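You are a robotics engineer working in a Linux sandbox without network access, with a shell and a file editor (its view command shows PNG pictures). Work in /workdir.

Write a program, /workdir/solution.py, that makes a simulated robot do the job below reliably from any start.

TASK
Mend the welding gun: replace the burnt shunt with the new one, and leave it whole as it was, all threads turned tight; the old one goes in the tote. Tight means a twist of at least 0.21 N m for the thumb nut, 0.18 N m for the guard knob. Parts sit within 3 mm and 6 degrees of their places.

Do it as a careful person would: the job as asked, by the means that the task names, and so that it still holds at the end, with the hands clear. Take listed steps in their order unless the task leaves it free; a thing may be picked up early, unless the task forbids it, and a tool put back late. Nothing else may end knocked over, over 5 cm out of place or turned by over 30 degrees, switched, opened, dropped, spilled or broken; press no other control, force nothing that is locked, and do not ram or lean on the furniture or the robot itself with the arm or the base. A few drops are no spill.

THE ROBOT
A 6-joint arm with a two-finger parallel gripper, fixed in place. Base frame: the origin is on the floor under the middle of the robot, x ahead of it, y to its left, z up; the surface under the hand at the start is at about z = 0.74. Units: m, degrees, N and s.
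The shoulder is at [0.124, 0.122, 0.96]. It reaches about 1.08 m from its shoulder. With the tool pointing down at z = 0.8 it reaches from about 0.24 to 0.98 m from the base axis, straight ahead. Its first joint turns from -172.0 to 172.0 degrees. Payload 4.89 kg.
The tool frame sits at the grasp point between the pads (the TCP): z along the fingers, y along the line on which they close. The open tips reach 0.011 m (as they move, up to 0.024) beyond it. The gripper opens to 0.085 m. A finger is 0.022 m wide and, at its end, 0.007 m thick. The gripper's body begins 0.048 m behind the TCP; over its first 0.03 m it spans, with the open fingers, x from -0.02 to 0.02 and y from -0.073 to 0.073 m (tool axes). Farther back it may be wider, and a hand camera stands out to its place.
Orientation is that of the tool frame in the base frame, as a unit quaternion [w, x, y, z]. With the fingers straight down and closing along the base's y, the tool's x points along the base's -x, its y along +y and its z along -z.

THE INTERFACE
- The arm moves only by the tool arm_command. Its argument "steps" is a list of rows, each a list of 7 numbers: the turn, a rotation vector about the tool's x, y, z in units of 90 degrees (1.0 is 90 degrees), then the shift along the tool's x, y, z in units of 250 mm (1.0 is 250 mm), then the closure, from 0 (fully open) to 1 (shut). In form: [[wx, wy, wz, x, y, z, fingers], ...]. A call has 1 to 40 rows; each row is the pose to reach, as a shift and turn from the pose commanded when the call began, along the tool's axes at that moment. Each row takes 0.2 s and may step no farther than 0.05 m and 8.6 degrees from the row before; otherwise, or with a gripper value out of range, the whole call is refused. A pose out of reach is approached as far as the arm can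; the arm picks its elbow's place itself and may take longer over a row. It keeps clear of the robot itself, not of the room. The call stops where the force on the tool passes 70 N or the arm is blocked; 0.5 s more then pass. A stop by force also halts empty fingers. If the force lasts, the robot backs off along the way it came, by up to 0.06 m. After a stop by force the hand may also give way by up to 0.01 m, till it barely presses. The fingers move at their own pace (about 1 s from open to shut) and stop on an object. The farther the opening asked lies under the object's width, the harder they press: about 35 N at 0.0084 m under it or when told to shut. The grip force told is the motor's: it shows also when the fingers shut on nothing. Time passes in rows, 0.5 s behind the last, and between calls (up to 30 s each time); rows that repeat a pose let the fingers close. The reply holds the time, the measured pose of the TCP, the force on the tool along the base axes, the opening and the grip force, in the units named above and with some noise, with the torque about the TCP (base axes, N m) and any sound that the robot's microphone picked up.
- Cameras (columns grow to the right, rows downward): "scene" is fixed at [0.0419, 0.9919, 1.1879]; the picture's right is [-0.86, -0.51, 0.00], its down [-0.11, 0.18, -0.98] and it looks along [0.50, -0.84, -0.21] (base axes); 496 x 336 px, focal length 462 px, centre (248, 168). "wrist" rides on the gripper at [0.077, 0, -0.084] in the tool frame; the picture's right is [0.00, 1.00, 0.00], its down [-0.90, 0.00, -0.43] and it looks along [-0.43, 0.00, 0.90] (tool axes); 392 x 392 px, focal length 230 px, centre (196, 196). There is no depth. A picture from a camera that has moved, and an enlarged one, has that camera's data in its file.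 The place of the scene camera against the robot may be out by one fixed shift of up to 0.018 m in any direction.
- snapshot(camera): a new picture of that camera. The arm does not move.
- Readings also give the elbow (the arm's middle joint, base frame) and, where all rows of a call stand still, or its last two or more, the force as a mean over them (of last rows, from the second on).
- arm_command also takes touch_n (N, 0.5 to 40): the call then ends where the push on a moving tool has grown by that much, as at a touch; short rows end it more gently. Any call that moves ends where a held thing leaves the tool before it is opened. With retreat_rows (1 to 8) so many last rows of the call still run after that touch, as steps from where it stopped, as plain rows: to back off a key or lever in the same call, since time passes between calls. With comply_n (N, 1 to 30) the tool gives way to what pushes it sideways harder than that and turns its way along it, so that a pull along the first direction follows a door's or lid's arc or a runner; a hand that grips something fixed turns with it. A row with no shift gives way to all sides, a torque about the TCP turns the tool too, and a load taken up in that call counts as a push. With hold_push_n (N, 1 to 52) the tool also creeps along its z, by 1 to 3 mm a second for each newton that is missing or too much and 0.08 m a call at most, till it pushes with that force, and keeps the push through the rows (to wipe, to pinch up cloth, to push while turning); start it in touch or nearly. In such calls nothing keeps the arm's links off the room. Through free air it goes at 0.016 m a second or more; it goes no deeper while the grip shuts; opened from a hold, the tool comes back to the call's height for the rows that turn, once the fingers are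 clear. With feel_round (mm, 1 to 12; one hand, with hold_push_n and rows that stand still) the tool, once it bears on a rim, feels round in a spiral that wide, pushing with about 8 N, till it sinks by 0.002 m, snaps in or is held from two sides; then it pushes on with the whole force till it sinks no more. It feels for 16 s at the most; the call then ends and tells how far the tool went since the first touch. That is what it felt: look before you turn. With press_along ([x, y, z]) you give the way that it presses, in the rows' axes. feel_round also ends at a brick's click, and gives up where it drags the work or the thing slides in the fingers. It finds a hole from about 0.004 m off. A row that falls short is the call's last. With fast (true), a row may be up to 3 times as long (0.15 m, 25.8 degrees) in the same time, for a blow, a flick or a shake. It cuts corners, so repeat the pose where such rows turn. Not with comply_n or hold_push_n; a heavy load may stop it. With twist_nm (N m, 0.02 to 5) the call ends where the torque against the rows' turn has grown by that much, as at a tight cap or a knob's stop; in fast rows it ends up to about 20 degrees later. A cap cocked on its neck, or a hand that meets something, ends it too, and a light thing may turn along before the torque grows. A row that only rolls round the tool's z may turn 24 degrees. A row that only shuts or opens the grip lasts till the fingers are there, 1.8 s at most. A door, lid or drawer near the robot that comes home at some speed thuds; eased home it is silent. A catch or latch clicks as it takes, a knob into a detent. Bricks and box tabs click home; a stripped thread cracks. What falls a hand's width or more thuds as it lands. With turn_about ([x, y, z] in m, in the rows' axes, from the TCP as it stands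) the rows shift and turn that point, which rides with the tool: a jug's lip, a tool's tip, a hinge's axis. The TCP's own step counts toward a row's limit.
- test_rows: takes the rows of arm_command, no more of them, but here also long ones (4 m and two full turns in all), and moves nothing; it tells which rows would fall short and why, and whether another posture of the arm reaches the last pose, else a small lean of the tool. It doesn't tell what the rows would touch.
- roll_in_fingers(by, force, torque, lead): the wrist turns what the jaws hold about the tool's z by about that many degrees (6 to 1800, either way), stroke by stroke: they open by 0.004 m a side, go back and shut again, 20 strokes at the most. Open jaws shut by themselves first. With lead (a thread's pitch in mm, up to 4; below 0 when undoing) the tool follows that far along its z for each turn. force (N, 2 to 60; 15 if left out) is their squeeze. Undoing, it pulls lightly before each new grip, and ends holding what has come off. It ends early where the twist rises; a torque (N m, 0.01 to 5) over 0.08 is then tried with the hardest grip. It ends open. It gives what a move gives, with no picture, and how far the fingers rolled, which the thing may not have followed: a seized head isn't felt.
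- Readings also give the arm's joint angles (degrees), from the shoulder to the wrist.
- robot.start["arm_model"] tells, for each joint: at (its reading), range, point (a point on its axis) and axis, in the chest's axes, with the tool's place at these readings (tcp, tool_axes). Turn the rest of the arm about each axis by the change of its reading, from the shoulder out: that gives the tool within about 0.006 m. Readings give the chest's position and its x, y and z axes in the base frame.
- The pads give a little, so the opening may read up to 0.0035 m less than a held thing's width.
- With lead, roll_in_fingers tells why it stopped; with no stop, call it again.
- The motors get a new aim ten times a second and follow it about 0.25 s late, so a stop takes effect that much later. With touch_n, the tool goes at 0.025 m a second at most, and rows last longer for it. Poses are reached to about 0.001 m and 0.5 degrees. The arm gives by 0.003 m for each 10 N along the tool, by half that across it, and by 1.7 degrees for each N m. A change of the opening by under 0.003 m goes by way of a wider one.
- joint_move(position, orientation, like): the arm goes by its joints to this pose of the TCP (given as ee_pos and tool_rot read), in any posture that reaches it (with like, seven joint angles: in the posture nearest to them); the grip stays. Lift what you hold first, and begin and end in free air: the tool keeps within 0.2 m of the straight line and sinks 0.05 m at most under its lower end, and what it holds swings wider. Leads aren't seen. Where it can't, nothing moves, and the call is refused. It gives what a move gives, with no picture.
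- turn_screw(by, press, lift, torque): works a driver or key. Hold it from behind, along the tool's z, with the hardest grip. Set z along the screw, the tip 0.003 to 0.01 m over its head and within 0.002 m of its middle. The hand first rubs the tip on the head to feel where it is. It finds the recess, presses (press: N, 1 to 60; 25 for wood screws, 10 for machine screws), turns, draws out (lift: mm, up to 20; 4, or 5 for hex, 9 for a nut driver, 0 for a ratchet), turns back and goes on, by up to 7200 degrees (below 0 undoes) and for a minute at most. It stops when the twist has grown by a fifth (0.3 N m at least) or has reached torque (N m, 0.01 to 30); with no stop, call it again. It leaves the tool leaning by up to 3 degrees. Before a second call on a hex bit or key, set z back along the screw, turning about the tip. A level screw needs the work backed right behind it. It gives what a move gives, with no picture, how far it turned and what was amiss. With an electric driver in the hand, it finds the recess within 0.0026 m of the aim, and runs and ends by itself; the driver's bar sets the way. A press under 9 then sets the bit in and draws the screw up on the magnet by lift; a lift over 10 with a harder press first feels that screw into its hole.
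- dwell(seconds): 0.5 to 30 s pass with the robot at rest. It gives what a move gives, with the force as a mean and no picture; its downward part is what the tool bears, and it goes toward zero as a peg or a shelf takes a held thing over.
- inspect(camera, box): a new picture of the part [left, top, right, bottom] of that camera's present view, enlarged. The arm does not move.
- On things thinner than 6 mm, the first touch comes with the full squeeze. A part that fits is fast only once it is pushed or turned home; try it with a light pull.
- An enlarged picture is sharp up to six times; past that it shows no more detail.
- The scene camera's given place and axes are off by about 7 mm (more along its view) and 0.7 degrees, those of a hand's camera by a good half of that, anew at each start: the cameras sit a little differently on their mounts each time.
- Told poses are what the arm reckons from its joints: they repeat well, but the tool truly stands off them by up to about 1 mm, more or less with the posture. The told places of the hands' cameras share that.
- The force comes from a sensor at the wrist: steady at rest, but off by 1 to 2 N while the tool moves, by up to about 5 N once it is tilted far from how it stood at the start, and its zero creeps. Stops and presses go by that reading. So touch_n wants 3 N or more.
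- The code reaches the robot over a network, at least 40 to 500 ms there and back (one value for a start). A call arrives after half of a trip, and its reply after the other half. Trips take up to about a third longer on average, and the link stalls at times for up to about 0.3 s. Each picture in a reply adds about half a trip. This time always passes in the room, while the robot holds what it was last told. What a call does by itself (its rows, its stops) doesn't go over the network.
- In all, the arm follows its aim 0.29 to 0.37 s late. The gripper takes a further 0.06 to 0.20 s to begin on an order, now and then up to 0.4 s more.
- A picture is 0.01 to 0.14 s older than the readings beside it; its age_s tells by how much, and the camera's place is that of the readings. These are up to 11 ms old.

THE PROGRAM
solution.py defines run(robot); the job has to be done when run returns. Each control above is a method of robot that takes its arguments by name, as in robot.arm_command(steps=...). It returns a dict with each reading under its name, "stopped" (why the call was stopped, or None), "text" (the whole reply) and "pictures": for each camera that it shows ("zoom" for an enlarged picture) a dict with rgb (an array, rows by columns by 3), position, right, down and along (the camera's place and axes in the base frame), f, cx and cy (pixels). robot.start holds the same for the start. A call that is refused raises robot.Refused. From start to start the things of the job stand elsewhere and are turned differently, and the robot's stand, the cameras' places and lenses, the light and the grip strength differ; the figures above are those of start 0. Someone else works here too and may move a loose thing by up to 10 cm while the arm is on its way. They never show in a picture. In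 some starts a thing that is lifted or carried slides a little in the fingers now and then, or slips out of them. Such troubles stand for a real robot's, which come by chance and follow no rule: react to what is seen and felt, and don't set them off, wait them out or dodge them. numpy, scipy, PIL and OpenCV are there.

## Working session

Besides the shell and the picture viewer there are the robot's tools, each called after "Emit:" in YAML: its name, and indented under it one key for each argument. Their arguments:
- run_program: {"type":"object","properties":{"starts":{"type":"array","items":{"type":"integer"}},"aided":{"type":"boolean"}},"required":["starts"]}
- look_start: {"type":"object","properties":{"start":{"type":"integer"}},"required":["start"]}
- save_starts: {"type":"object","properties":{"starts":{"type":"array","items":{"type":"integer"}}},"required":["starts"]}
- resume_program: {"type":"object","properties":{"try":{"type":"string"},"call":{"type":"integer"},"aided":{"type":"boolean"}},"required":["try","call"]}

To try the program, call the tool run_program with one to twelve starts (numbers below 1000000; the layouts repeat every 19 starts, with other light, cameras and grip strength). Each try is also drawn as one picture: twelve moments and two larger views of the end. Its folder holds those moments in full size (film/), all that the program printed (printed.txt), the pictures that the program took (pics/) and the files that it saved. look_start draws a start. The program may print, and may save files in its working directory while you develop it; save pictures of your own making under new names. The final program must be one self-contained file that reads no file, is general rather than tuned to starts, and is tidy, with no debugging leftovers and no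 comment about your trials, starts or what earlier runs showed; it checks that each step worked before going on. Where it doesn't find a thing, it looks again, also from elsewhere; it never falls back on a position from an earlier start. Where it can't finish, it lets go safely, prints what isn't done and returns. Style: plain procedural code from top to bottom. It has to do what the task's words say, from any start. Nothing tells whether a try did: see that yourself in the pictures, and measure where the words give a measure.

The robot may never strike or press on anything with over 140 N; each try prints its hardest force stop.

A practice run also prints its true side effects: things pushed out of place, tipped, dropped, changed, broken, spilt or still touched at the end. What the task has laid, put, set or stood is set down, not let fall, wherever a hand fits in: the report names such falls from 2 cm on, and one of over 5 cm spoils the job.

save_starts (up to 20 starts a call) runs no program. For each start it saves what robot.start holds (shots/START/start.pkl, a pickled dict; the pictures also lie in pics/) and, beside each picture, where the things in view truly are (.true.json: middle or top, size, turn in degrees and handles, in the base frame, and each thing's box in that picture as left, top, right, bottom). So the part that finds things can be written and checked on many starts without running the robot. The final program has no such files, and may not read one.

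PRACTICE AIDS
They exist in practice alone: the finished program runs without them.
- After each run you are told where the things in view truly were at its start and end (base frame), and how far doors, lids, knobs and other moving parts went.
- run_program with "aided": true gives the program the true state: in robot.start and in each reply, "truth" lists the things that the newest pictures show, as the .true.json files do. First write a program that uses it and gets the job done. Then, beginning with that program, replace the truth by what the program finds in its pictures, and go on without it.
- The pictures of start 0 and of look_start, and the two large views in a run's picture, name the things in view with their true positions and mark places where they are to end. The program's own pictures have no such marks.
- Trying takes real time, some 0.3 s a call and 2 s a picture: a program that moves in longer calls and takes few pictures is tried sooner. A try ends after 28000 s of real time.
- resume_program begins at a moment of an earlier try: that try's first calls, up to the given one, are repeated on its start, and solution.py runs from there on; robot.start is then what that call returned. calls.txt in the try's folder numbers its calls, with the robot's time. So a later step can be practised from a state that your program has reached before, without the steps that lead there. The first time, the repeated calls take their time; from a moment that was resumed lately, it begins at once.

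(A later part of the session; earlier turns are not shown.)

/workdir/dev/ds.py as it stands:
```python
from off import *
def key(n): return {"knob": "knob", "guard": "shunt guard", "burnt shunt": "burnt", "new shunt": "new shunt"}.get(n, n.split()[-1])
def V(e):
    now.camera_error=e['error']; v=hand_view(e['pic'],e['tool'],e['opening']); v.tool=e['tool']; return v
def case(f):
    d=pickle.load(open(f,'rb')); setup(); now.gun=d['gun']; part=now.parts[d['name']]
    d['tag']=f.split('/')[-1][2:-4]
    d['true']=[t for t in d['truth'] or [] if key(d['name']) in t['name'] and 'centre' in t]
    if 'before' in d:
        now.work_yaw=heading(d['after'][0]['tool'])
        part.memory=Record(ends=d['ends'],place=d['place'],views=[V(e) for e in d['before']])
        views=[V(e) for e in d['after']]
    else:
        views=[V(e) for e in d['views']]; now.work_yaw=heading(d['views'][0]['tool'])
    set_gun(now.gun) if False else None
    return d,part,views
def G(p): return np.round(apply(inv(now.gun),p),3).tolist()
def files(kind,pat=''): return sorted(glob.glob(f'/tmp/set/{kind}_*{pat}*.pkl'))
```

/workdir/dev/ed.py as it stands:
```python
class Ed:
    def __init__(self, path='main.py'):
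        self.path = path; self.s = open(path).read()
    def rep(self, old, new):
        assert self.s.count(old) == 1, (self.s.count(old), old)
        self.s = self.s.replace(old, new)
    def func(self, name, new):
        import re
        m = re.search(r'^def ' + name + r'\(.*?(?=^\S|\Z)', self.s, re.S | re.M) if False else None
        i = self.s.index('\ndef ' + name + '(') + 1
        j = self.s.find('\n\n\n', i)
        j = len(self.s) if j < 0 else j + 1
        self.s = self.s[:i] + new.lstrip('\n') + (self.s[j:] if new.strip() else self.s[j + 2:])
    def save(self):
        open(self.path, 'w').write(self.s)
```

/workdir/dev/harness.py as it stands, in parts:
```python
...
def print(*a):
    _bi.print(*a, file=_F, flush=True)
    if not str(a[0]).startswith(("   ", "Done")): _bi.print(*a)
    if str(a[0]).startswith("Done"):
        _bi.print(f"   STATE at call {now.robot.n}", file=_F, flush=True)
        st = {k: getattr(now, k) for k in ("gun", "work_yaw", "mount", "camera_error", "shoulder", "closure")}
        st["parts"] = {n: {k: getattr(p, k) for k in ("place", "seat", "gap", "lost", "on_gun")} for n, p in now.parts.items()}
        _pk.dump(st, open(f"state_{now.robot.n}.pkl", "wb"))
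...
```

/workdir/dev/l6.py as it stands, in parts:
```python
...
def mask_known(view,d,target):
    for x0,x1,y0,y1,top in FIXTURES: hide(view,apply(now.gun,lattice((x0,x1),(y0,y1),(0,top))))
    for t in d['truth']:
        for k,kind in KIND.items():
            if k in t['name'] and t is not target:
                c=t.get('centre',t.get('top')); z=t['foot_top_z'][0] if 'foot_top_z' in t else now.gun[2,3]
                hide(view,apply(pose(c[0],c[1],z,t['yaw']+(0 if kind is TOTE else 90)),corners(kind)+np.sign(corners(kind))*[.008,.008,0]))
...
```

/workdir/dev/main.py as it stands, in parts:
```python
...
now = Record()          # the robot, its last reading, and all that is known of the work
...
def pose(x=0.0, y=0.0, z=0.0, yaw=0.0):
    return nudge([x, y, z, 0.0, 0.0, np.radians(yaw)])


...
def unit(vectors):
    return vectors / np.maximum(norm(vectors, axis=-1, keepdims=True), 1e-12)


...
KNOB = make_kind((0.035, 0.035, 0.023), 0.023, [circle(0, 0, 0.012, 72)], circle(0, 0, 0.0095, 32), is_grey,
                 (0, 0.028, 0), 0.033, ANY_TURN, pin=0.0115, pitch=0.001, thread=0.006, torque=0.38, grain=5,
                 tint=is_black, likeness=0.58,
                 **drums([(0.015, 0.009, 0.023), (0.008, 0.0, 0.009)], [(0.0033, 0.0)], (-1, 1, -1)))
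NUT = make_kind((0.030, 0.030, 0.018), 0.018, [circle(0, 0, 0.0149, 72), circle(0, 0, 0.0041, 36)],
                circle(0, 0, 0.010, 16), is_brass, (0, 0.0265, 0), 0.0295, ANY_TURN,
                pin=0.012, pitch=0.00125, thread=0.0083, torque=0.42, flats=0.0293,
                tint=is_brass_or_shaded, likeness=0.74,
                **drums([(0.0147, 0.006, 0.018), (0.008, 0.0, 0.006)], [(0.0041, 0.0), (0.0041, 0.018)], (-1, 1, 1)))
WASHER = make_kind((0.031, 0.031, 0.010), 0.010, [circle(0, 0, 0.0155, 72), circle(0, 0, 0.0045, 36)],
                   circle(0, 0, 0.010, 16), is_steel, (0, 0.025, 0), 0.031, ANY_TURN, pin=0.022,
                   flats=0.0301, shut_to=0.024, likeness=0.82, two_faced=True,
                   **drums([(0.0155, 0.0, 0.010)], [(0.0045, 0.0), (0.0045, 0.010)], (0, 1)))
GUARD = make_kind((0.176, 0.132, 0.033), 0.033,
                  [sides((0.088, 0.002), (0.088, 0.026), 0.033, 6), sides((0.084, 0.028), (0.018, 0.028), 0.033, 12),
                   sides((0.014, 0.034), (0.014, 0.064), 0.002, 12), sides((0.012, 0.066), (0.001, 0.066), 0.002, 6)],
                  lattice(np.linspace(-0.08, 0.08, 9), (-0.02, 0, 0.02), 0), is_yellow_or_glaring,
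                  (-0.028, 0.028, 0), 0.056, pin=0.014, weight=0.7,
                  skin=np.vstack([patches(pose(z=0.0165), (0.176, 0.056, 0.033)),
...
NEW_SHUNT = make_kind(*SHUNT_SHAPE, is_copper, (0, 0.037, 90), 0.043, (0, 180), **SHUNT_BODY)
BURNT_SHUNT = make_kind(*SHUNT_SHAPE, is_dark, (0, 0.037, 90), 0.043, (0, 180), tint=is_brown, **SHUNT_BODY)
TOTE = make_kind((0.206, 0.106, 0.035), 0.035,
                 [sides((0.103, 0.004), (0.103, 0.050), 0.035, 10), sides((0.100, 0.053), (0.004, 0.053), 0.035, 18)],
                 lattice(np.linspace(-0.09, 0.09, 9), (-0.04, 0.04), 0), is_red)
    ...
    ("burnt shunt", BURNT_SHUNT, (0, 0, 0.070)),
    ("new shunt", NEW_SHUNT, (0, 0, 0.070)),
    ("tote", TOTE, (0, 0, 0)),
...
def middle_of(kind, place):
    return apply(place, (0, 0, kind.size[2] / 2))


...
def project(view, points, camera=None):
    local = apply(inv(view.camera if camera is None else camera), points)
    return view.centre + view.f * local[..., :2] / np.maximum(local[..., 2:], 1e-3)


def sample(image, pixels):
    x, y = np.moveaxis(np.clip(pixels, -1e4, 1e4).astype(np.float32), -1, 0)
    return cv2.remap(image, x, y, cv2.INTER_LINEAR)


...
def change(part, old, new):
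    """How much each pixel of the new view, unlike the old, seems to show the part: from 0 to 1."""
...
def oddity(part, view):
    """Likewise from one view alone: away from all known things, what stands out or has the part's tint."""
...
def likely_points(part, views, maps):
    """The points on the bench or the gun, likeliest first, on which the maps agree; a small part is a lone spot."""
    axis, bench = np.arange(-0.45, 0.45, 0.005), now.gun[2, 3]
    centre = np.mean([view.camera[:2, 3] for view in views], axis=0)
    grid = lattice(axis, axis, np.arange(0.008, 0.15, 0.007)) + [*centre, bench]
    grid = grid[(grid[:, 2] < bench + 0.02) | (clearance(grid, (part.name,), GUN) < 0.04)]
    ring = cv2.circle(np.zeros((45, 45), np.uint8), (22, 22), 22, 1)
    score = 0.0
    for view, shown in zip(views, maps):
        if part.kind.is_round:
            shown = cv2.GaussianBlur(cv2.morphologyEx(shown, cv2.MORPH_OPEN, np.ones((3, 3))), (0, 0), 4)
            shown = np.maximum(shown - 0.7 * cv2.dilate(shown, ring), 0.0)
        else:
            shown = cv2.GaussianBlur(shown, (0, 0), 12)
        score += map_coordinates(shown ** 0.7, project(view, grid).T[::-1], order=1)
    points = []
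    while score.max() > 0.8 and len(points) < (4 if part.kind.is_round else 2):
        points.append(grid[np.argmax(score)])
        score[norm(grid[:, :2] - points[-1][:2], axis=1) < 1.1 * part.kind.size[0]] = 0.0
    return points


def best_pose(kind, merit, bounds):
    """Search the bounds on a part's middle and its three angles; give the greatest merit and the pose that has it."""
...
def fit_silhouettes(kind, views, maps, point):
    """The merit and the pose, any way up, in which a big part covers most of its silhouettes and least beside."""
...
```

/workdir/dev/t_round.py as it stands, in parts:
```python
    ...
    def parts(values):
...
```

```bash
cd /workdir/dev; sed -i 's/tint=is_brass_or_shaded, likeness=0.74/tint=is_brass_or_shaded, likeness=0.64/' main.py; cat > t2.py <<'EOF'
from ds import *
import sys,time
KIND={'knob':KNOB,'nut':NUT,'washer':WASHER,'shunt guard':GUARD,'new shunt':NEW_SHUNT,'burnt':BURNT_SHUNT,'tote':TOTE}
def known(d,part,target):
    now.parts={part.name:part}
    for i,t in enumerate(d['truth']):
        for k,kind in KIND.items():
            if k in t['name'] and t is not target:
                c=t.get('centre',t.get('top')); z=t['foot_top_z'][0] if 'foot_top_z' in t else now.gun[2,3]
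                now.parts[str(i)]=Record(name=str(i),kind=kind,place=pose(c[0],c[1],z,t['yaw']+(0 if kind is TOTE else 90)),on_gun=False)
mode=sys.argv[1]; last=None; ranks=[]
for f in files('d'):
    d,part,views=case(f)
    if part.kind.is_round==(mode[:3]=='big'): continue
    sig=(d['tag'][:6],d['name'],[np.round(t['centre'],2).tolist() for t in d['true']])
    if sig==last or not d['true']: continue
    last=sig
    ts=[t for t in d['true'] if not (abs(G(t['centre'])[0]-0.065)<0.004 and abs(G(t['centre'])[1])<0.004 and d['name'][:4]!='rear')]
    if not ts: continue
    known(d,part,ts[0])
    maps=[change(part,o,n) for o,n in zip(part.memory.views,views)]
    if 'odd' in mode:
        if part.kind.is_round and not 0<G(ts[0]['centre'])[2]<0.018: continue
        maps=[oddity(part,v) for v in views]
    t0=time.time(); P=likely_points(part,views,maps); dt=time.time()-t0
    lim=0.02 if part.kind.is_round else 0.07
    hit=[(k,t) for k,p in enumerate(P) for t in ts if norm(p-t['centre'])<lim]
    t=hit[0][1] if hit else ts[0]
    ranks.append(hit[0][0] if hit else 9)
    extra=''
    if not part.kind.is_round:
        for p in P:
            m,l=fit_silhouettes(part.kind,views,maps,p); extra+=' | %.2f err %s tilt %.0f'%(m,np.round((middle_of(part.kind,l)-t['centre'])*1e3),np.degrees(np.arccos(l[2,2])))
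    print(d['tag'],d['name'],G(t['centre']),t['tilt'],'rank',ranks[-1],'n',len(P),'%.1f'%dt,extra,flush=True)
print(sys.argv[1:],np.bincount(ranks))
EOF
export OMP_NUM_THREADS=1 OPENBLAS_NUM_THREADS=1; ( (timeout 280 python t2.py round > /tmp/a.txt;  timeout 280 python t2.py odd > /tmp/b.txt) &  timeout 560 python t2.py big > /tmp/c.txt; wait); grep -v "rank 0" /tmp/a.txt; awk '{print $(NF-1)}' /tmp/a.txt | sort | uniq -c; grep -v "rank 0" /tmp/b.txt;  awk '{print $(NF-1)}' /tmp/b.txt | sort | uniq -c; cat /tmp/c.txt
```

```text
035s13_01 knob [-0.186, -0.12, 0.015] 90 rank 9 n 0 0.3 
035s3_04 front washer [-0.154, -0.116, 0.005] 0 rank 9 n 2 0.4 
035s3_05 front washer [-0.142, -0.101, 0.005] 0 rank 9 n 1 0.5 
035s3_08 knob [-0.238, -0.031, 0.011] 0 rank 9 n 0 0.4 
035s6_00 front washer [-0.171, 0.001, 0.005] 0 rank 9 n 0 0.4 
035s6_02 front nut [-0.192, 0.246, 0.014] 90 rank 9 n 0 0.4 
036s19_08 front nut [-0.196, 0.116, 0.012] 42 rank 9 n 0 0.4 
036s19_21 front nut [-0.19, 0.12, 0.009] 180 rank 9 n 0 0.4 
036s20_07 front nut [-0.189, -0.251, 0.015] 90 rank 9 n 0 0.5 
036s21_05 knob [-0.339, -0.045, 0.016] 90 rank 9 n 0 0.4 
036s22_05 front washer [-0.17, -0.019, 0.006] 0 rank 1 n 2 0.5 
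036s23_09 front washer [-0.169, 0.0, 0.005] 0 rank 9 n 0 0.3 
036s24_00 knob [-0.912, 1.599, -0.725] 90 rank 9 n 0 0.6 
036s28_00 front nut [-0.294, -0.051, 0.008] 0 rank 9 n 0 0.4 
['round'] [54  1  0  0  0  0  0  0  0 13]
     12 0
     36 1
     13 2
      6 3
      2 4
035s11_00 front washer [-0.148, -0.001, 0.005] 0 rank 3 n 4 0.4 
035s3_00 rear nut [-0.19, -0.24, 0.009] 0 rank 1 n 4 0.4 
035s3_01 front washer [-0.169, -0.0, 0.005] 0 rank 3 n 4 0.4 
035s3_03 front washer [-0.142, -0.11, 0.005] 0 rank 2 n 4 0.4 
035s3_04 front washer [-0.154, -0.116, 0.005] 0 rank 1 n 4 0.5 
035s3_05 front washer [-0.142, -0.101, 0.005] 0 rank 1 n 4 0.5 
035s6_00 front washer [-0.171, 0.001, 0.005] 0 rank 1 n 4 0.4 
036s19_02 front washer [-0.273, -0.146, 0.005] 0 rank 2 n 4 0.3 
036s21_05 knob [-0.339, -0.045, 0.016] 90 rank 9 n 1 0.3 
036s22_05 front washer [-0.17, -0.019, 0.006] 0 rank 3 n 4 0.3 
036s25_00 knob [-0.189, 0.284, 0.011] 0 rank 2 n 4 0.3 
036s25_06 knob [-0.251, -0.106, 0.011] 180 rank 2 n 4 0.5 
036s28_00 front nut [-0.294, -0.051, 0.008] 0 rank 9 n 3 0.3 
['odd'] [43  4  4  3  0  0  0  0  0  2]
      1 0
      6 1
      4 2
     10 3
     36 4
033s1_00 burnt shunt [0.029, -0.145, 0.031] 154 rank 0 n 1 0.6  | 0.75 err [-1. -0.  1.] tilt 156
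033s1_01 new shunt [-0.0, 0.059, 0.107] 38 rank 0 n 1 0.3  | 0.67 err [ 2. -1. -4.] tilt 35
033s1_02 guard [-0.128, 0.026, 0.062] 31 rank 0 n 1 0.5  | 1.30 err [-0. -3. -2.] tilt 27
034s1_00 burnt shunt [0.048, -0.295, 0.056] 0 rank 0 n 1 0.4  | 0.86 err [-0. -2. -1.] tilt 1
034s1_01 burnt shunt [0.026, -0.127, 0.067] 27 rank 0 n 1 0.6  | 1.08 err [-2. -2. -2.] tilt 27
034s1_02 burnt shunt [0.038, -0.235, 0.021] 0 rank 0 n 1 0.4  | 0.73 err [-1. -6.  2.] tilt 4
034s1_03 burnt shunt [0.012, -0.084, 0.026] 90 rank 0 n 1 0.4  | 0.50 err [-1. -2. -1.] tilt 91
034s1_04 burnt shunt [-0.189, -0.319, 0.016] 90 rank 0 n 1 0.4  | 0.22 err [-1. -3.  1.] tilt 93
034s1_05 burnt shunt [0.011, -0.029, 0.031] 154 rank 0 n 1 0.5  | 0.76 err [-1. -1. -2.] tilt 154
035s10_00 burnt shunt [-0.004, -0.1, 0.031] 0 rank 0 n 1 0.3  | 0.84 err [ 2. -0.  4.] tilt 4
035s10_01 new shunt [-0.0, 0.026, 0.091] 0 rank 0 n 1 0.4  | 0.64 err [-6.  3. -5.] tilt 3
035s11_15 guard [-0.122, -0.319, 0.017] 0 rank 0 n 1 0.4  | 0.98 err [ 0. -2.  1.] tilt 1
035s12_01 guard [-0.274, 0.139, 0.016] 0 rank 0 n 1 0.3  | 0.93 err [5. 1. 3.] tilt 8
035s12_02 guard [-0.019, 0.001, 0.103] 12 rank 0 n 2 0.4  | 1.04 err [ 4. -2. -8.] tilt 11 | 0.36 err [107.  52. -86.] tilt 0
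035s14_00 guard [-0.237, 0.037, 0.016] 180 rank 0 n 1 0.4  | 1.01 err [ 1.  2. 10.] tilt 178
035s14_01 guard [-0.269, 0.126, 0.016] 180 rank 0 n 1 0.4  | 1.12 err [-2. -4.  7.] tilt 176
035s14_02 guard [-0.273, 0.125, 0.016] 180 rank 0 n 1 0.3  | 1.16 err [-1. -3.  9.] tilt 32
035s2_00 burnt shunt [0.129, -0.315, 0.024] 2 rank 0 n 1 0.4  | 0.89 err [ 1. -8. -1.] tilt 5
035s2_02 guard [-0.184, 0.141, 0.016] 180 rank 0 n 1 0.3  | 1.25 err [ 3. -1.  2.] tilt 178
035s2_03 guard [-0.249, 0.146, 0.016] 180 rank 0 n 1 0.3  | 1.27 err [ 1. -2.  4.] tilt 177
035s2_04 guard [-0.253, 0.15, 0.016] 180 rank 0 n 1 0.3  | 1.27 err [ 1. -2.  4.] tilt 177
035s2_05 guard [-0.253, 0.152, 0.016] 180 rank 0 n 1 0.3  | 1.27 err [-1. -2.  7.] tilt 24
035s2_06 guard [-0.254, 0.148, 0.016] 180 rank 0 n 1 0.3  | 1.26 err [ 1. -2.  5.] tilt 179
035s2_07 guard [-0.251, 0.161, 0.016] 180 rank 0 n 1 0.3  | 1.02 err [ 6. -1.  6.] tilt 175
036s19_07 guard [-0.071, 0.321, 0.016] 0 rank 0 n 1 0.5  | 0.98 err [-3. -3.  2.] tilt 1
036s20_00 new shunt [0.002, 0.031, 0.057] 170 rank 0 n 1 0.5  | 0.68 err [-4. -8.  2.] tilt 169
036s20_05 guard [-0.072, 0.035, 0.092] 30 rank 0 n 2 0.4  | 1.23 err [-3. -6. -3.] tilt 29 | 0.60 err [ 66.  19. -59.] tilt 27
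036s20_06 guard [-0.265, 0.146, 0.017] 0 rank 0 n 2 0.5  | 1.24 err [ 0. -2.  3.] tilt 12 | 0.09 err [241.  43.  62.] tilt 126
036s21_00 guard [-0.107, 0.273, 0.016] 180 rank 0 n 1 0.4  | 0.92 err [ 3. -3.  8.] tilt 175
036s21_02 guard [-0.252, 0.157, 0.019] 178 rank 0 n 2 0.3  | 1.14 err [-0. -2.  5.] tilt 28 | -0.11 err [114. 327. 141.] tilt 119
036s21_03 guard [-0.283, 0.181, 0.016] 180 rank 0 n 2 0.4  | 1.02 err [ 4. -0.  9.] tilt 172 | -0.10 err [150. 332. 144.] tilt 119
036s21_04 guard [-0.294, 0.281, 0.016] 0 rank 0 n 1 0.4  | 1.34 err [ 1. -2.  8.] tilt 18
036s22_06 new shunt [-0.253, -0.072, 0.017] 90 rank 9 n 0 0.4 
036s23_00 guard [-0.157, -0.21, 0.016] 0 rank 0 n 1 0.3  | 0.91 err [-2. -2.  7.] tilt 13
036s23_01 guard [-0.13, -0.321, 0.016] 0 rank 0 n 1 0.5  | 1.28 err [-4.  2.  9.] tilt 18
036s23_06 guard [-0.103, -0.385, 0.016] 180 rank 0 n 1 0.4  | 0.64 err [ 4. -4.  1.] tilt 179
036s23_07 guard [-0.143, -0.272, 0.016] 0 rank 0 n 1 0.3  | 1.31 err [-2. -3.  7.] tilt 16
036s24_04 new shunt [-0.181, 0.05, 0.015] 90 rank 0 n 1 0.3  | 0.31 err [-2. -2.  6.] tilt 110
036s24_05 new shunt [-0.287, 0.113, 0.02] 0 rank 0 n 1 0.3  | 1.28 err [4. 3. 5.] tilt 3
036s24_06 new shunt [-0.252, -0.281, 0.015] 90 rank 9 n 0 0.3 
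036s24_09 guard [-0.01, 0.32, 0.015] 0 rank 9 n 1 0.3  | 0.40 err [   5. -114.   76.] tilt 48
036s25_01 new shunt [-0.205, -0.263, 0.016] 90 rank 9 n 0 0.3 
036s26_08 new shunt [-0.249, -0.17, 0.021] 0 rank 9 n 0 0.3 
036s26_10 guard [-0.16, 0.06, 0.062] 36 rank 0 n 1 0.4  | 1.29 err [ 2. -4. -7.] tilt 28
036s26_11 guard [-0.27, 0.142, 0.016] 0 rank 0 n 1 0.3  | 1.31 err [ 0. -3.  7.] tilt 19
036s28_01 guard [-0.229, 0.13, 0.015] 0 rank 0 n 1 0.3  | 1.21 err [ 1. -1.  5.] tilt 11
036s28_06 new shunt [-0.213, -0.24, 0.015] 90 rank 9 n 2 0.4  | 0.00 err [108. 356.   3.] tilt 97 | 0.00 err [-306.  432.  132.] tilt 32
036s30_02 guard [-0.086, -0.306, 0.016] 180 rank 0 n 1 0.3  | 0.77 err [ 0. -4.  7.] tilt 174
036s30_03 guard [-0.139, -0.298, 0.016] 0 rank 0 n 1 0.3  | 1.34 err [-1. -1.  7.] tilt 21
036s30_04 guard [-0.032, -0.114, 0.064] 150 rank 0 n 1 0.3  | 0.62 err [ 2. -3.  1.] tilt 157
036s30_05 guard [-0.131, -0.315, 0.016] 180 rank 0 n 2 0.3  | 0.99 err [-2. -2.  8.] tilt 173 | -0.04 err [-66. 116.  93.] tilt 72
036s30_06 guard [-0.144, -0.297, 0.016] 0 rank 0 n 1 0.3  | 1.34 err [-0. -2.  8.] tilt 18
036s30_07 guard [-0.024, -0.142, 0.068] 28 rank 0 n 1 0.3  | 1.05 err [ 1.  2. -9.] tilt 12
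036s30_08 guard [-0.13, -0.317, 0.016] 0 rank 0 n 2 0.3  | 1.19 err [-1. -2.  8.] tilt 25 | -0.04 err [-57. 106.  88.] tilt 75
036s30_09 guard [-0.078, 0.014, -0.724] 0 rank 9 n 0 0.3 
['big'] [48  0  0  0  0  0  0  0  0  7]
```

```bash
cd /workdir/dev; cat > e2.py <<'EOF'
from ed import Ed
e = Ed()
e.func("fit_silhouettes", '''
def fit_silhouettes(kind, views, maps, point):
    """The merit and the pose, any way up, in which a big part covers most of its silhouettes and least beside."""
    fields = []
    for view, shown in zip(views, maps):
        mask = cv2.morphologyEx(np.uint8(shown > 0.4), cv2.MORPH_OPEN, np.ones((2, 2)), anchor=(0, 0))
        outside = cv2.distanceTransform(1 - mask, cv2.DIST_L2, 3)
        fields.append(view.seen * (1.7 / (outside + 1) - 0.7))

    def areas(view, turns):
        return abs(unit(view.camera[:3, 3] - point) @ turns @ kind.skin[:, 3:].T)

    def merit(middles, turns):
        points = middles[:, None] + (kind.skin[:, :3] - [0, 0, kind.size[2] / 2]) @ turns.transpose(0, 2, 1)
        covered = sum(areas(view, turns) * sample(field, project(view, points)) for view, field in zip(views, fields))
        return covered.sum(1) - np.clip(now.gun[2, 3] - points[..., 2].min(1), 0, None)

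    heights = now.gun[2, 3] + np.array([0.01, 0.16])
    bounds = [*np.add.outer(point[:2], (-0.07, 0.07)), heights, (-180, 180), (-60, 60), (-20, 200)]
    best, lying = best_pose(kind, merit, bounds)
    return best / sum(areas(view, lying[:3, :3]).sum() for view in views), lying
''')
e.save()
EOF
python e2.py; sed -i "s/'rank',ranks\[-1\]/'moved %.3f'%norm(d['place'][:2,3]-t['centre'][:2]),'rank',ranks[-1]/" t2.py
export OMP_NUM_THREADS=1 OPENBLAS_NUM_THREADS=1; ( (timeout 100 python t2.py round > /tmp/a.txt;  timeout 470 python t2.py bigodd > /tmp/b.txt) &  timeout 560 python t2.py big > /tmp/c.txt; wait); grep -v "rank 0" /tmp/a.txt; cut -c1-170 /tmp/c.txt; cut -c1-170 /tmp/b.txt
```

```text
035s13_01 knob [-0.186, -0.12, 0.015] 90 moved 0.023 rank 9 n 0 0.3 
035s3_04 front washer [-0.154, -0.116, 0.005] 0 moved 0.012 rank 9 n 2 0.4 
035s3_05 front washer [-0.142, -0.101, 0.005] 0 moved 0.020 rank 9 n 1 0.3 
035s3_08 knob [-0.238, -0.031, 0.011] 0 moved 0.101 rank 9 n 0 0.2 
035s6_00 front washer [-0.171, 0.001, 0.005] 0 moved 0.002 rank 9 n 0 0.3 
035s6_02 front nut [-0.192, 0.246, 0.014] 90 moved 0.125 rank 9 n 0 0.3 
036s19_08 front nut [-0.196, 0.116, 0.012] 42 moved 0.007 rank 9 n 0 0.3 
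036s19_21 front nut [-0.19, 0.12, 0.009] 180 moved 0.001 rank 9 n 0 0.3 
036s20_07 front nut [-0.189, -0.251, 0.015] 90 moved 0.011 rank 9 n 0 0.4 
036s21_05 knob [-0.339, -0.045, 0.016] 90 moved 0.168 rank 9 n 0 0.3 
036s22_05 front washer [-0.17, -0.019, 0.006] 0 moved 0.139 rank 1 n 2 0.4 
036s23_09 front washer [-0.169, 0.0, 0.005] 0 moved 0.001 rank 9 n 0 0.3 
036s24_00 knob [-0.912, 1.599, -0.725] 90 moved 1.938 rank 9 n 0 0.4 
036s28_00 front nut [-0.294, -0.051, 0.008] 0 moved 0.427 rank 9 n 0 0.4 
['round'] [54  1  0  0  0  0  0  0  0 13]
033s1_00 burnt shunt [0.029, -0.145, 0.031] 154 moved 0.148 rank 0 n 1 0.5  | 0.58 err [-1. -0.  1.] tilt 156
033s1_01 new shunt [-0.0, 0.059, 0.107] 38 moved 0.273 rank 0 n 1 0.3  | 0.53 err [ 2. -1. -4.] tilt 35
033s1_02 guard [-0.128, 0.026, 0.062] 31 moved 0.183 rank 0 n 1 0.4  | 0.99 err [-0. -3. -2.] tilt 27
034s1_00 burnt shunt [0.048, -0.295, 0.056] 0 moved 0.298 rank 0 n 1 0.3  | 0.68 err [-0. -2. -1.] tilt 1
034s1_01 burnt shunt [0.026, -0.127, 0.067] 27 moved 0.304 rank 0 n 1 0.4  | 0.82 err [-2. -2. -2.] tilt 27
034s1_02 burnt shunt [0.038, -0.235, 0.021] 0 moved 0.253 rank 0 n 1 0.4  | 0.58 err [-1. -6.  2.] tilt 4
034s1_03 burnt shunt [0.012, -0.084, 0.026] 90 moved 0.153 rank 0 n 1 0.4  | 0.72 err [-1. -2. -1.] tilt 91
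034s1_04 burnt shunt [-0.189, -0.319, 0.016] 90 moved 0.289 rank 0 n 1 0.4  | 0.33 err [-1. -3.  1.] tilt 93
034s1_05 burnt shunt [0.011, -0.029, 0.031] 154 moved 0.372 rank 0 n 1 0.5  | 0.67 err [-1. -1. -2.] tilt 154
035s10_00 burnt shunt [-0.004, -0.1, 0.031] 0 moved 0.099 rank 0 n 1 0.3  | 0.64 err [ 2. -0.  4.] tilt 4
035s10_01 new shunt [-0.0, 0.026, 0.091] 0 moved 0.279 rank 0 n 1 0.3  | 0.51 err [-6.  3. -5.] tilt 3
035s11_15 guard [-0.122, -0.319, 0.017] 0 moved 0.008 rank 0 n 1 0.3  | 0.75 err [ 0. -2.  1.] tilt 1
035s12_01 guard [-0.274, 0.139, 0.016] 0 moved 0.004 rank 0 n 1 0.4  | 0.70 err [5. 1. 3.] tilt 8
035s12_02 guard [-0.019, 0.001, 0.103] 12 moved 0.290 rank 0 n 2 0.3  | 0.80 err [ 4. -2. -8.] tilt 11 | 0.30 err [107.  52. -86.] tilt 0
035s14_00 guard [-0.237, 0.037, 0.016] 180 moved 0.108 rank 0 n 1 0.4  | 0.78 err [ 1.  2. 10.] tilt 178
035s14_01 guard [-0.269, 0.126, 0.016] 180 moved 0.095 rank 0 n 1 0.4  | 0.86 err [-2. -4.  7.] tilt 176
035s14_02 guard [-0.273, 0.125, 0.016] 180 moved 0.001 rank 0 n 1 0.3  | 0.88 err [-1. -3.  9.] tilt 32
035s2_00 burnt shunt [0.129, -0.315, 0.024] 2 moved 0.340 rank 0 n 1 0.4  | 0.68 err [ 1. -8. -1.] tilt 5
035s2_02 guard [-0.184, 0.141, 0.016] 180 moved 0.069 rank 0 n 1 0.3  | 0.97 err [ 3. -1.  2.] tilt 178
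035s2_03 guard [-0.249, 0.146, 0.016] 180 moved 0.066 rank 0 n 1 0.3  | 0.99 err [ 1. -2.  4.] tilt 177
035s2_04 guard [-0.253, 0.15, 0.016] 180 moved 0.008 rank 0 n 1 0.3  | 0.99 err [ 1. -2.  4.] tilt 177
035s2_05 guard [-0.253, 0.152, 0.016] 180 moved 0.004 rank 0 n 1 0.3  | 0.95 err [-1. -2.  7.] tilt 24
035s2_06 guard [-0.254, 0.148, 0.016] 180 moved 0.001 rank 0 n 1 0.3  | 0.98 err [ 1. -2.  5.] tilt 179
035s2_07 guard [-0.251, 0.161, 0.016] 180 moved 0.002 rank 0 n 1 0.3  | 0.78 err [ 6. -1.  6.] tilt 175
036s19_07 guard [-0.071, 0.321, 0.016] 0 moved 0.002 rank 0 n 1 0.4  | 0.75 err [-3. -3.  2.] tilt 1
036s20_00 new shunt [0.002, 0.031, 0.057] 170 moved 0.299 rank 0 n 1 0.4  | 0.52 err [-4. -8.  2.] tilt 169
036s20_05 guard [-0.072, 0.035, 0.092] 30 moved 0.223 rank 0 n 2 0.4  | 0.94 err [-3. -6. -3.] tilt 29 | 0.48 err [ 66.  19. -59.] tilt 27
036s20_06 guard [-0.265, 0.146, 0.017] 0 moved 0.228 rank 0 n 2 0.5  | 0.94 err [ 0. -2.  3.] tilt 12 | 0.16 err [241.  43.  62.] tilt 126
036s21_00 guard [-0.107, 0.273, 0.016] 180 moved 0.183 rank 0 n 1 0.4  | 0.70 err [ 3. -3.  8.] tilt 175
036s21_02 guard [-0.252, 0.157, 0.019] 178 moved 0.183 rank 0 n 2 0.5  | 0.86 err [-0. -2.  5.] tilt 28 | -0.25 err [114. 327. 141.] tilt 119
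036s21_03 guard [-0.283, 0.181, 0.016] 180 moved 0.197 rank 0 n 2 0.5  | 0.79 err [ 4. -0.  9.] tilt 172 | -0.25 err [150. 332. 144.] tilt 119
036s21_04 guard [-0.294, 0.281, 0.016] 0 moved 0.103 rank 0 n 1 0.4  | 1.00 err [ 1. -2.  8.] tilt 18
036s22_06 new shunt [-0.253, -0.072, 0.017] 90 moved 0.433 rank 9 n 0 0.3 
036s23_00 guard [-0.157, -0.21, 0.016] 0 moved 0.114 rank 0 n 1 0.3  | 0.69 err [-2. -2.  7.] tilt 13
036s23_01 guard [-0.13, -0.321, 0.016] 0 moved 0.114 rank 0 n 1 0.3  | 0.98 err [-4.  2.  9.] tilt 18
036s23_06 guard [-0.103, -0.385, 0.016] 180 moved 0.070 rank 0 n 1 0.3  | 0.49 err [ 4. -4.  1.] tilt 179
036s23_07 guard [-0.143, -0.272, 0.016] 0 moved 0.125 rank 0 n 1 0.3  | 0.99 err [-2. -3.  7.] tilt 16
036s24_04 new shunt [-0.181, 0.05, 0.015] 90 moved 0.049 rank 0 n 1 0.3  | 0.45 err [-2. -2.  6.] tilt 110
036s24_05 new shunt [-0.287, 0.113, 0.02] 0 moved 0.101 rank 0 n 1 0.3  | 0.95 err [4. 3. 5.] tilt 3
036s24_06 new shunt [-0.252, -0.281, 0.015] 90 moved 0.396 rank 9 n 0 0.3 
036s24_09 guard [-0.01, 0.32, 0.015] 0 moved 0.000 rank 9 n 1 0.3  | 0.39 err [   5. -114.   76.] tilt 48
036s25_01 new shunt [-0.205, -0.263, 0.016] 90 moved 0.552 rank 9 n 0 0.3 
036s26_08 new shunt [-0.249, -0.17, 0.021] 0 moved 0.559 rank 9 n 0 0.3 
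036s26_10 guard [-0.16, 0.06, 0.062] 36 moved 0.136 rank 0 n 1 0.3  | 0.99 err [ 2. -4. -7.] tilt 28
036s26_11 guard [-0.27, 0.142, 0.016] 0 moved 0.142 rank 0 n 1 0.3  | 0.99 err [ 0. -3.  7.] tilt 19
036s28_01 guard [-0.229, 0.13, 0.015] 0 moved 0.042 rank 0 n 1 0.3  | 0.92 err [ 1. -1.  5.] tilt 11
036s28_06 new shunt [-0.213, -0.24, 0.015] 90 moved 0.648 rank 9 n 2 0.3  | 0.01 err [108. 356.   3.] tilt 97 | 0.00 err [-306.  432.  132.] tilt 32
036s30_02 guard [-0.086, -0.306, 0.016] 180 moved 0.045 rank 0 n 1 0.4  | 0.59 err [ 0. -4.  7.] tilt 174
036s30_03 guard [-0.139, -0.298, 0.016] 0 moved 0.052 rank 0 n 1 1.2  | 1.00 err [-1. -1.  7.] tilt 21
036s30_04 guard [-0.032, -0.114, 0.064] 150 moved 0.227 rank 0 n 1 0.5  | 0.51 err [ 2. -3.  1.] tilt 157
036s30_05 guard [-0.131, -0.315, 0.016] 180 moved 0.226 rank 0 n 2 0.5  | 0.76 err [-2. -2.  8.] tilt 173 | -0.08 err [-66. 116.  93.] tilt 72
036s30_06 guard [-0.144, -0.297, 0.016] 0 moved 0.020 rank 0 n 1 0.5  | 1.00 err [-0. -2.  8.] tilt 18
036s30_07 guard [-0.024, -0.142, 0.068] 28 moved 0.207 rank 0 n 1 0.6  | 0.86 err [ 1.  2. -9.] tilt 12
036s30_08 guard [-0.13, -0.317, 0.016] 0 moved 0.204 rank 0 n 2 0.5  | 0.92 err [-1. -2.  8.] tilt 25 | -0.08 err [-57. 106.  88.] tilt 75
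036s30_09 guard [-0.078, 0.014, -0.724] 0 moved 0.338 rank 9 n 0 0.6 
['big'] [48  0  0  0  0  0  0  0  0  7]
033s1_00 burnt shunt [0.029, -0.145, 0.031] 154 moved 0.148 rank 9 n 0 0.4 
033s1_01 new shunt [-0.0, 0.059, 0.107] 38 moved 0.273 rank 9 n 0 0.4 
033s1_02 guard [-0.128, 0.026, 0.062] 31 moved 0.183 rank 0 n 1 0.3  | 0.44 err [  0.  -6. -34.] tilt 11
034s1_00 burnt shunt [0.048, -0.295, 0.056] 0 moved 0.298 rank 0 n 1 0.4  | 0.29 err [ 44.  43. -30.] tilt 151
034s1_01 burnt shunt [0.026, -0.127, 0.067] 27 moved 0.304 rank 9 n 0 0.4 
034s1_02 burnt shunt [0.038, -0.235, 0.021] 0 moved 0.253 rank 0 n 1 0.3  | 0.60 err [-2. -6.  2.] tilt 2
034s1_03 burnt shunt [0.012, -0.084, 0.026] 90 moved 0.153 rank 9 n 0 0.3 
034s1_04 burnt shunt [-0.189, -0.319, 0.016] 90 moved 0.289 rank 0 n 1 0.3  | 0.33 err [-1. -3.  1.] tilt 93
034s1_05 burnt shunt [0.011, -0.029, 0.031] 154 moved 0.372 rank 9 n 0 0.3 
035s10_00 burnt shunt [-0.004, -0.1, 0.031] 0 moved 0.099 rank 9 n 0 0.3 
035s10_01 new shunt [-0.0, 0.026, 0.091] 0 moved 0.279 rank 9 n 0 0.2 
035s11_15 guard [-0.122, -0.319, 0.017] 0 moved 0.008 rank 0 n 1 0.3  | 0.75 err [ 0. -3.  0.] tilt 0
035s12_01 guard [-0.274, 0.139, 0.016] 0 moved 0.004 rank 0 n 1 0.3  | 0.70 err [5. 1. 4.] tilt 8
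035s12_02 guard [-0.019, 0.001, 0.103] 12 moved 0.290 rank 9 n 0 0.4 
035s14_00 guard [-0.237, 0.037, 0.016] 180 moved 0.108 rank 0 n 1 0.3  | 0.78 err [ 0.  2. 11.] tilt 177
035s14_01 guard [-0.269, 0.126, 0.016] 180 moved 0.095 rank 0 n 1 0.4  | 0.86 err [-2. -4.  8.] tilt 176
035s14_02 guard [-0.273, 0.125, 0.016] 180 moved 0.001 rank 0 n 1 0.5  | 0.88 err [-1. -3.  9.] tilt 32
035s2_00 burnt shunt [0.129, -0.315, 0.024] 2 moved 0.340 rank 0 n 1 0.4  | 0.32 err [-28.  40.  -2.] tilt 154
035s2_02 guard [-0.184, 0.141, 0.016] 180 moved 0.069 rank 0 n 1 0.4  | 0.97 err [ 1. -2.  5.] tilt 178
035s2_03 guard [-0.249, 0.146, 0.016] 180 moved 0.066 rank 0 n 1 0.5  | 0.99 err [ 1. -2.  4.] tilt 178
035s2_04 guard [-0.253, 0.15, 0.016] 180 moved 0.008 rank 0 n 1 0.4  | 0.99 err [ 1. -2.  4.] tilt 177
035s2_05 guard [-0.253, 0.152, 0.016] 180 moved 0.004 rank 0 n 1 0.4  | 0.95 err [-1. -2.  7.] tilt 23
035s2_06 guard [-0.254, 0.148, 0.016] 180 moved 0.001 rank 0 n 1 0.4  | 0.98 err [ 1. -2.  5.] tilt 179
035s2_07 guard [-0.251, 0.161, 0.016] 180 moved 0.002 rank 0 n 1 0.3  | 0.78 err [ 6. -1.  6.] tilt 175
036s19_07 guard [-0.071, 0.321, 0.016] 0 moved 0.002 rank 0 n 1 0.3  | 0.75 err [-3. -3.  2.] tilt 1
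036s20_00 new shunt [0.002, 0.031, 0.057] 170 moved 0.299 rank 9 n 0 0.3 
036s20_05 guard [-0.072, 0.035, 0.092] 30 moved 0.223 rank 9 n 1 0.3  | 0.16 err [  8. -10. -48.] tilt 13
036s20_06 guard [-0.265, 0.146, 0.017] 0 moved 0.228 rank 0 n 1 0.4  | 0.94 err [ 0. -2.  3.] tilt 12
036s21_00 guard [-0.107, 0.273, 0.016] 180 moved 0.183 rank 0 n 1 0.4  | 0.70 err [ 3. -3.  8.] tilt 175
036s21_02 guard [-0.252, 0.157, 0.019] 178 moved 0.183 rank 0 n 1 0.5  | 0.86 err [-0. -2.  5.] tilt 28
036s21_03 guard [-0.283, 0.181, 0.016] 180 moved 0.197 rank 0 n 1 0.5  | 0.79 err [ 4. -0.  9.] tilt 172
036s21_04 guard [-0.294, 0.281, 0.016] 0 moved 0.103 rank 0 n 1 0.4  | 1.00 err [ 1. -2.  8.] tilt 18
036s22_06 new shunt [-0.253, -0.072, 0.017] 90 moved 0.433 rank 9 n 0 0.4 
036s23_00 guard [-0.157, -0.21, 0.016] 0 moved 0.114 rank 0 n 1 0.3  | 0.68 err [-2. -2.  6.] tilt 15
036s23_01 guard [-0.13, -0.321, 0.016] 0 moved 0.114 rank 0 n 2 0.3  | 0.98 err [-4.  2.  9.] tilt 19 | 0.01 err [-150.  361.  143.] tilt 91
036s23_06 guard [-0.103, -0.385, 0.016] 180 moved 0.070 rank 0 n 1 0.4  | 0.49 err [ 2.  1. 16.] tilt 37
036s23_07 guard [-0.143, -0.272, 0.016] 0 moved 0.125 rank 0 n 2 0.3  | 0.99 err [-2. -3.  8.] tilt 15 | 0.20 err [ 342. -518.    6.] tilt 16
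036s24_04 new shunt [-0.181, 0.05, 0.015] 90 moved 0.049 rank 0 n 1 0.3  | 0.45 err [-2. -2.  6.] tilt 110
036s24_05 new shunt [-0.287, 0.113, 0.02] 0 moved 0.101 rank 0 n 1 0.4  | 0.95 err [3. 3. 5.] tilt 3
036s24_06 new shunt [-0.252, -0.281, 0.015] 90 moved 0.396 rank 9 n 0 0.5 
036s24_09 guard [-0.01, 0.32, 0.015] 0 moved 0.000 rank 9 n 2 0.3  | 0.35 err [  15. -114.   84.] tilt 42 | 0.00 err [  57. -851.  128.] tilt 57
036s25_01 new shunt [-0.205, -0.263, 0.016] 90 moved 0.552 rank 9 n 0 0.5 
036s26_08 new shunt [-0.249, -0.17, 0.021] 0 moved 0.559 rank 9 n 0 0.5 
036s26_10 guard [-0.16, 0.06, 0.062] 36 moved 0.136 rank 0 n 1 0.7  | 0.73 err [ -4.  -2. -22.] tilt 31
036s26_11 guard [-0.27, 0.142, 0.016] 0 moved 0.142 rank 0 n 1 0.7  | 0.99 err [ 0. -2.  7.] tilt 19
036s28_01 guard [-0.229, 0.13, 0.015] 0 moved 0.042 rank 0 n 1 0.5  | 0.92 err [2. 2. 7.] tilt 20
036s28_06 new shunt [-0.213, -0.24, 0.015] 90 moved 0.648 rank 9 n 1 0.9  | 0.03 err [-197.  453.  124.] tilt 129
036s30_02 guard [-0.086, -0.306, 0.016] 180 moved 0.045 rank 0 n 1 0.5  | 0.59 err [ 0. -4.  7.] tilt 174
036s30_03 guard [-0.139, -0.298, 0.016] 0 moved 0.052 rank 0 n 1 0.4  | 1.00 err [-1. -2.  7.] tilt 21
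036s30_04 guard [-0.032, -0.114, 0.064] 150 moved 0.227 rank 9 n 0 0.4 
036s30_05 guard [-0.131, -0.315, 0.016] 180 moved 0.226 rank 0 n 1 0.4  | 0.76 err [-2. -2.  7.] tilt 173
036s30_06 guard [-0.144, -0.297, 0.016] 0 moved 0.020 rank 0 n 1 0.6  | 1.00 err [ 1. -2.  6.] tilt 17
036s30_07 guard [-0.024, -0.142, 0.068] 28 moved 0.207 rank 9 n 1 0.5  | 0.08 err [ 5. -2. 16.] tilt 53
036s30_08 guard [-0.13, -0.317, 0.016] 0 moved 0.204 rank 0 n 1 0.4  | 0.92 err [-1. -2.  8.] tilt 25
036s30_09 guard [-0.078, 0.014, -0.724] 0 moved 0.338 rank 9 n 0 0.4 
['bigodd'] [36  0  0  0  0  0  0  0  0 19]
```

```bash
cd /workdir/dev; export OMP_NUM_THREADS=1 OPENBLAS_NUM_THREADS=1; cp main.py /tmp/keep.py; for r in 1.0 0.85; do sed "s/shown - 0.7 \* cv2.dilate/shown - $r * cv2.dilate/" /tmp/keep.py > main.py; (python t2.py round > /tmp/a.txt & python t2.py odd > /tmp/b.txt; wait); echo $r; tail -1 /tmp/a.txt; tail -1 /tmp/b.txt; grep -v "rank 0" /tmp/b.txt | head -20; grep -v "rank 0" /tmp/a.txt | awk '$(NF-5)>0.03'; done; cp /tmp/keep.py main.py
```

```text
1.0
['round'] [53  1  0  0  0  0  0  0  0 14]
['odd'] [44  4  3  3  0  0  0  0  0  2]
035s11_00 front washer [-0.148, -0.001, 0.005] 0 moved 0.083 rank 3 n 4 0.7 
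035s3_00 rear nut [-0.19, -0.24, 0.009] 0 moved 0.351 rank 1 n 4 0.5 
035s3_01 front washer [-0.169, -0.0, 0.005] 0 moved 0.104 rank 3 n 4 0.5 
035s3_03 front washer [-0.142, -0.11, 0.005] 0 moved 0.111 rank 2 n 4 0.5 
035s3_04 front washer [-0.154, -0.116, 0.005] 0 moved 0.012 rank 1 n 4 0.5 
035s3_05 front washer [-0.142, -0.101, 0.005] 0 moved 0.020 rank 1 n 4 0.6 
036s19_02 front washer [-0.273, -0.146, 0.005] 0 moved 0.178 rank 1 n 3 0.6 
036s21_05 knob [-0.339, -0.045, 0.016] 90 moved 0.168 rank 9 n 1 0.5 
036s22_05 front washer [-0.17, -0.019, 0.006] 0 moved 0.139 rank 3 n 4 0.5 
036s25_00 knob [-0.189, 0.284, 0.011] 0 moved 0.403 rank 2 n 4 0.7 
036s25_06 knob [-0.251, -0.106, 0.011] 180 moved 0.063 rank 2 n 4 0.8 
036s28_00 front nut [-0.294, -0.051, 0.008] 0 moved 0.427 rank 9 n 2 0.6 
['odd'] [44  4  3  3  0  0  0  0  0  2]
035s3_07 front nut [-0.21, -0.064, 0.009] 0 moved 0.178 rank 9 n 0 0.9 
035s3_08 knob [-0.238, -0.031, 0.011] 0 moved 0.101 rank 9 n 0 0.7 
035s6_02 front nut [-0.192, 0.246, 0.014] 90 moved 0.125 rank 9 n 0 0.5 
036s21_05 knob [-0.339, -0.045, 0.016] 90 moved 0.168 rank 9 n 0 0.5 
036s22_05 front washer [-0.17, -0.019, 0.006] 0 moved 0.139 rank 1 n 2 0.4 
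036s24_00 knob [-0.912, 1.599, -0.725] 90 moved 1.938 rank 9 n 0 0.6 
036s28_00 front nut [-0.294, -0.051, 0.008] 0 moved 0.427 rank 9 n 0 0.5 
0.85
['round'] [54  1  0  0  0  0  0  0  0 13]
['odd'] [44  3  4  3  0  0  0  0  0  2]
035s11_00 front washer [-0.148, -0.001, 0.005] 0 moved 0.083 rank 3 n 4 1.2 
035s3_00 rear nut [-0.19, -0.24, 0.009] 0 moved 0.351 rank 1 n 4 0.6 
035s3_01 front washer [-0.169, -0.0, 0.005] 0 moved 0.104 rank 3 n 4 0.6 
035s3_03 front washer [-0.142, -0.11, 0.005] 0 moved 0.111 rank 2 n 4 0.8 
035s3_04 front washer [-0.154, -0.116, 0.005] 0 moved 0.012 rank 1 n 4 0.7 
035s3_05 front washer [-0.142, -0.101, 0.005] 0 moved 0.020 rank 1 n 4 0.9 
036s19_02 front washer [-0.273, -0.146, 0.005] 0 moved 0.178 rank 2 n 4 0.6 
036s21_05 knob [-0.339, -0.045, 0.016] 90 moved 0.168 rank 9 n 1 0.6 
036s22_05 front washer [-0.17, -0.019, 0.006] 0 moved 0.139 rank 3 n 4 0.8 
036s25_00 knob [-0.189, 0.284, 0.011] 0 moved 0.403 rank 2 n 4 0.4 
036s25_06 knob [-0.251, -0.106, 0.011] 180 moved 0.063 rank 2 n 4 0.7 
036s28_00 front nut [-0.294, -0.051, 0.008] 0 moved 0.427 rank 9 n 2 0.4 
['odd'] [44  3  4  3  0  0  0  0  0  2]
035s3_08 knob [-0.238, -0.031, 0.011] 0 moved 0.101 rank 9 n 0 0.6 
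035s6_02 front nut [-0.192, 0.246, 0.014] 90 moved 0.125 rank 9 n 0 0.5 
036s21_05 knob [-0.339, -0.045, 0.016] 90 moved 0.168 rank 9 n 0 0.6 
036s22_05 front washer [-0.17, -0.019, 0.006] 0 moved 0.139 rank 1 n 2 1.6 
036s24_00 knob [-0.912, 1.599, -0.725] 90 moved 1.938 rank 9 n 0 0.5 
036s28_00 front nut [-0.294, -0.051, 0.008] 0 moved 0.427 rank 9 n 0 0.5 
```

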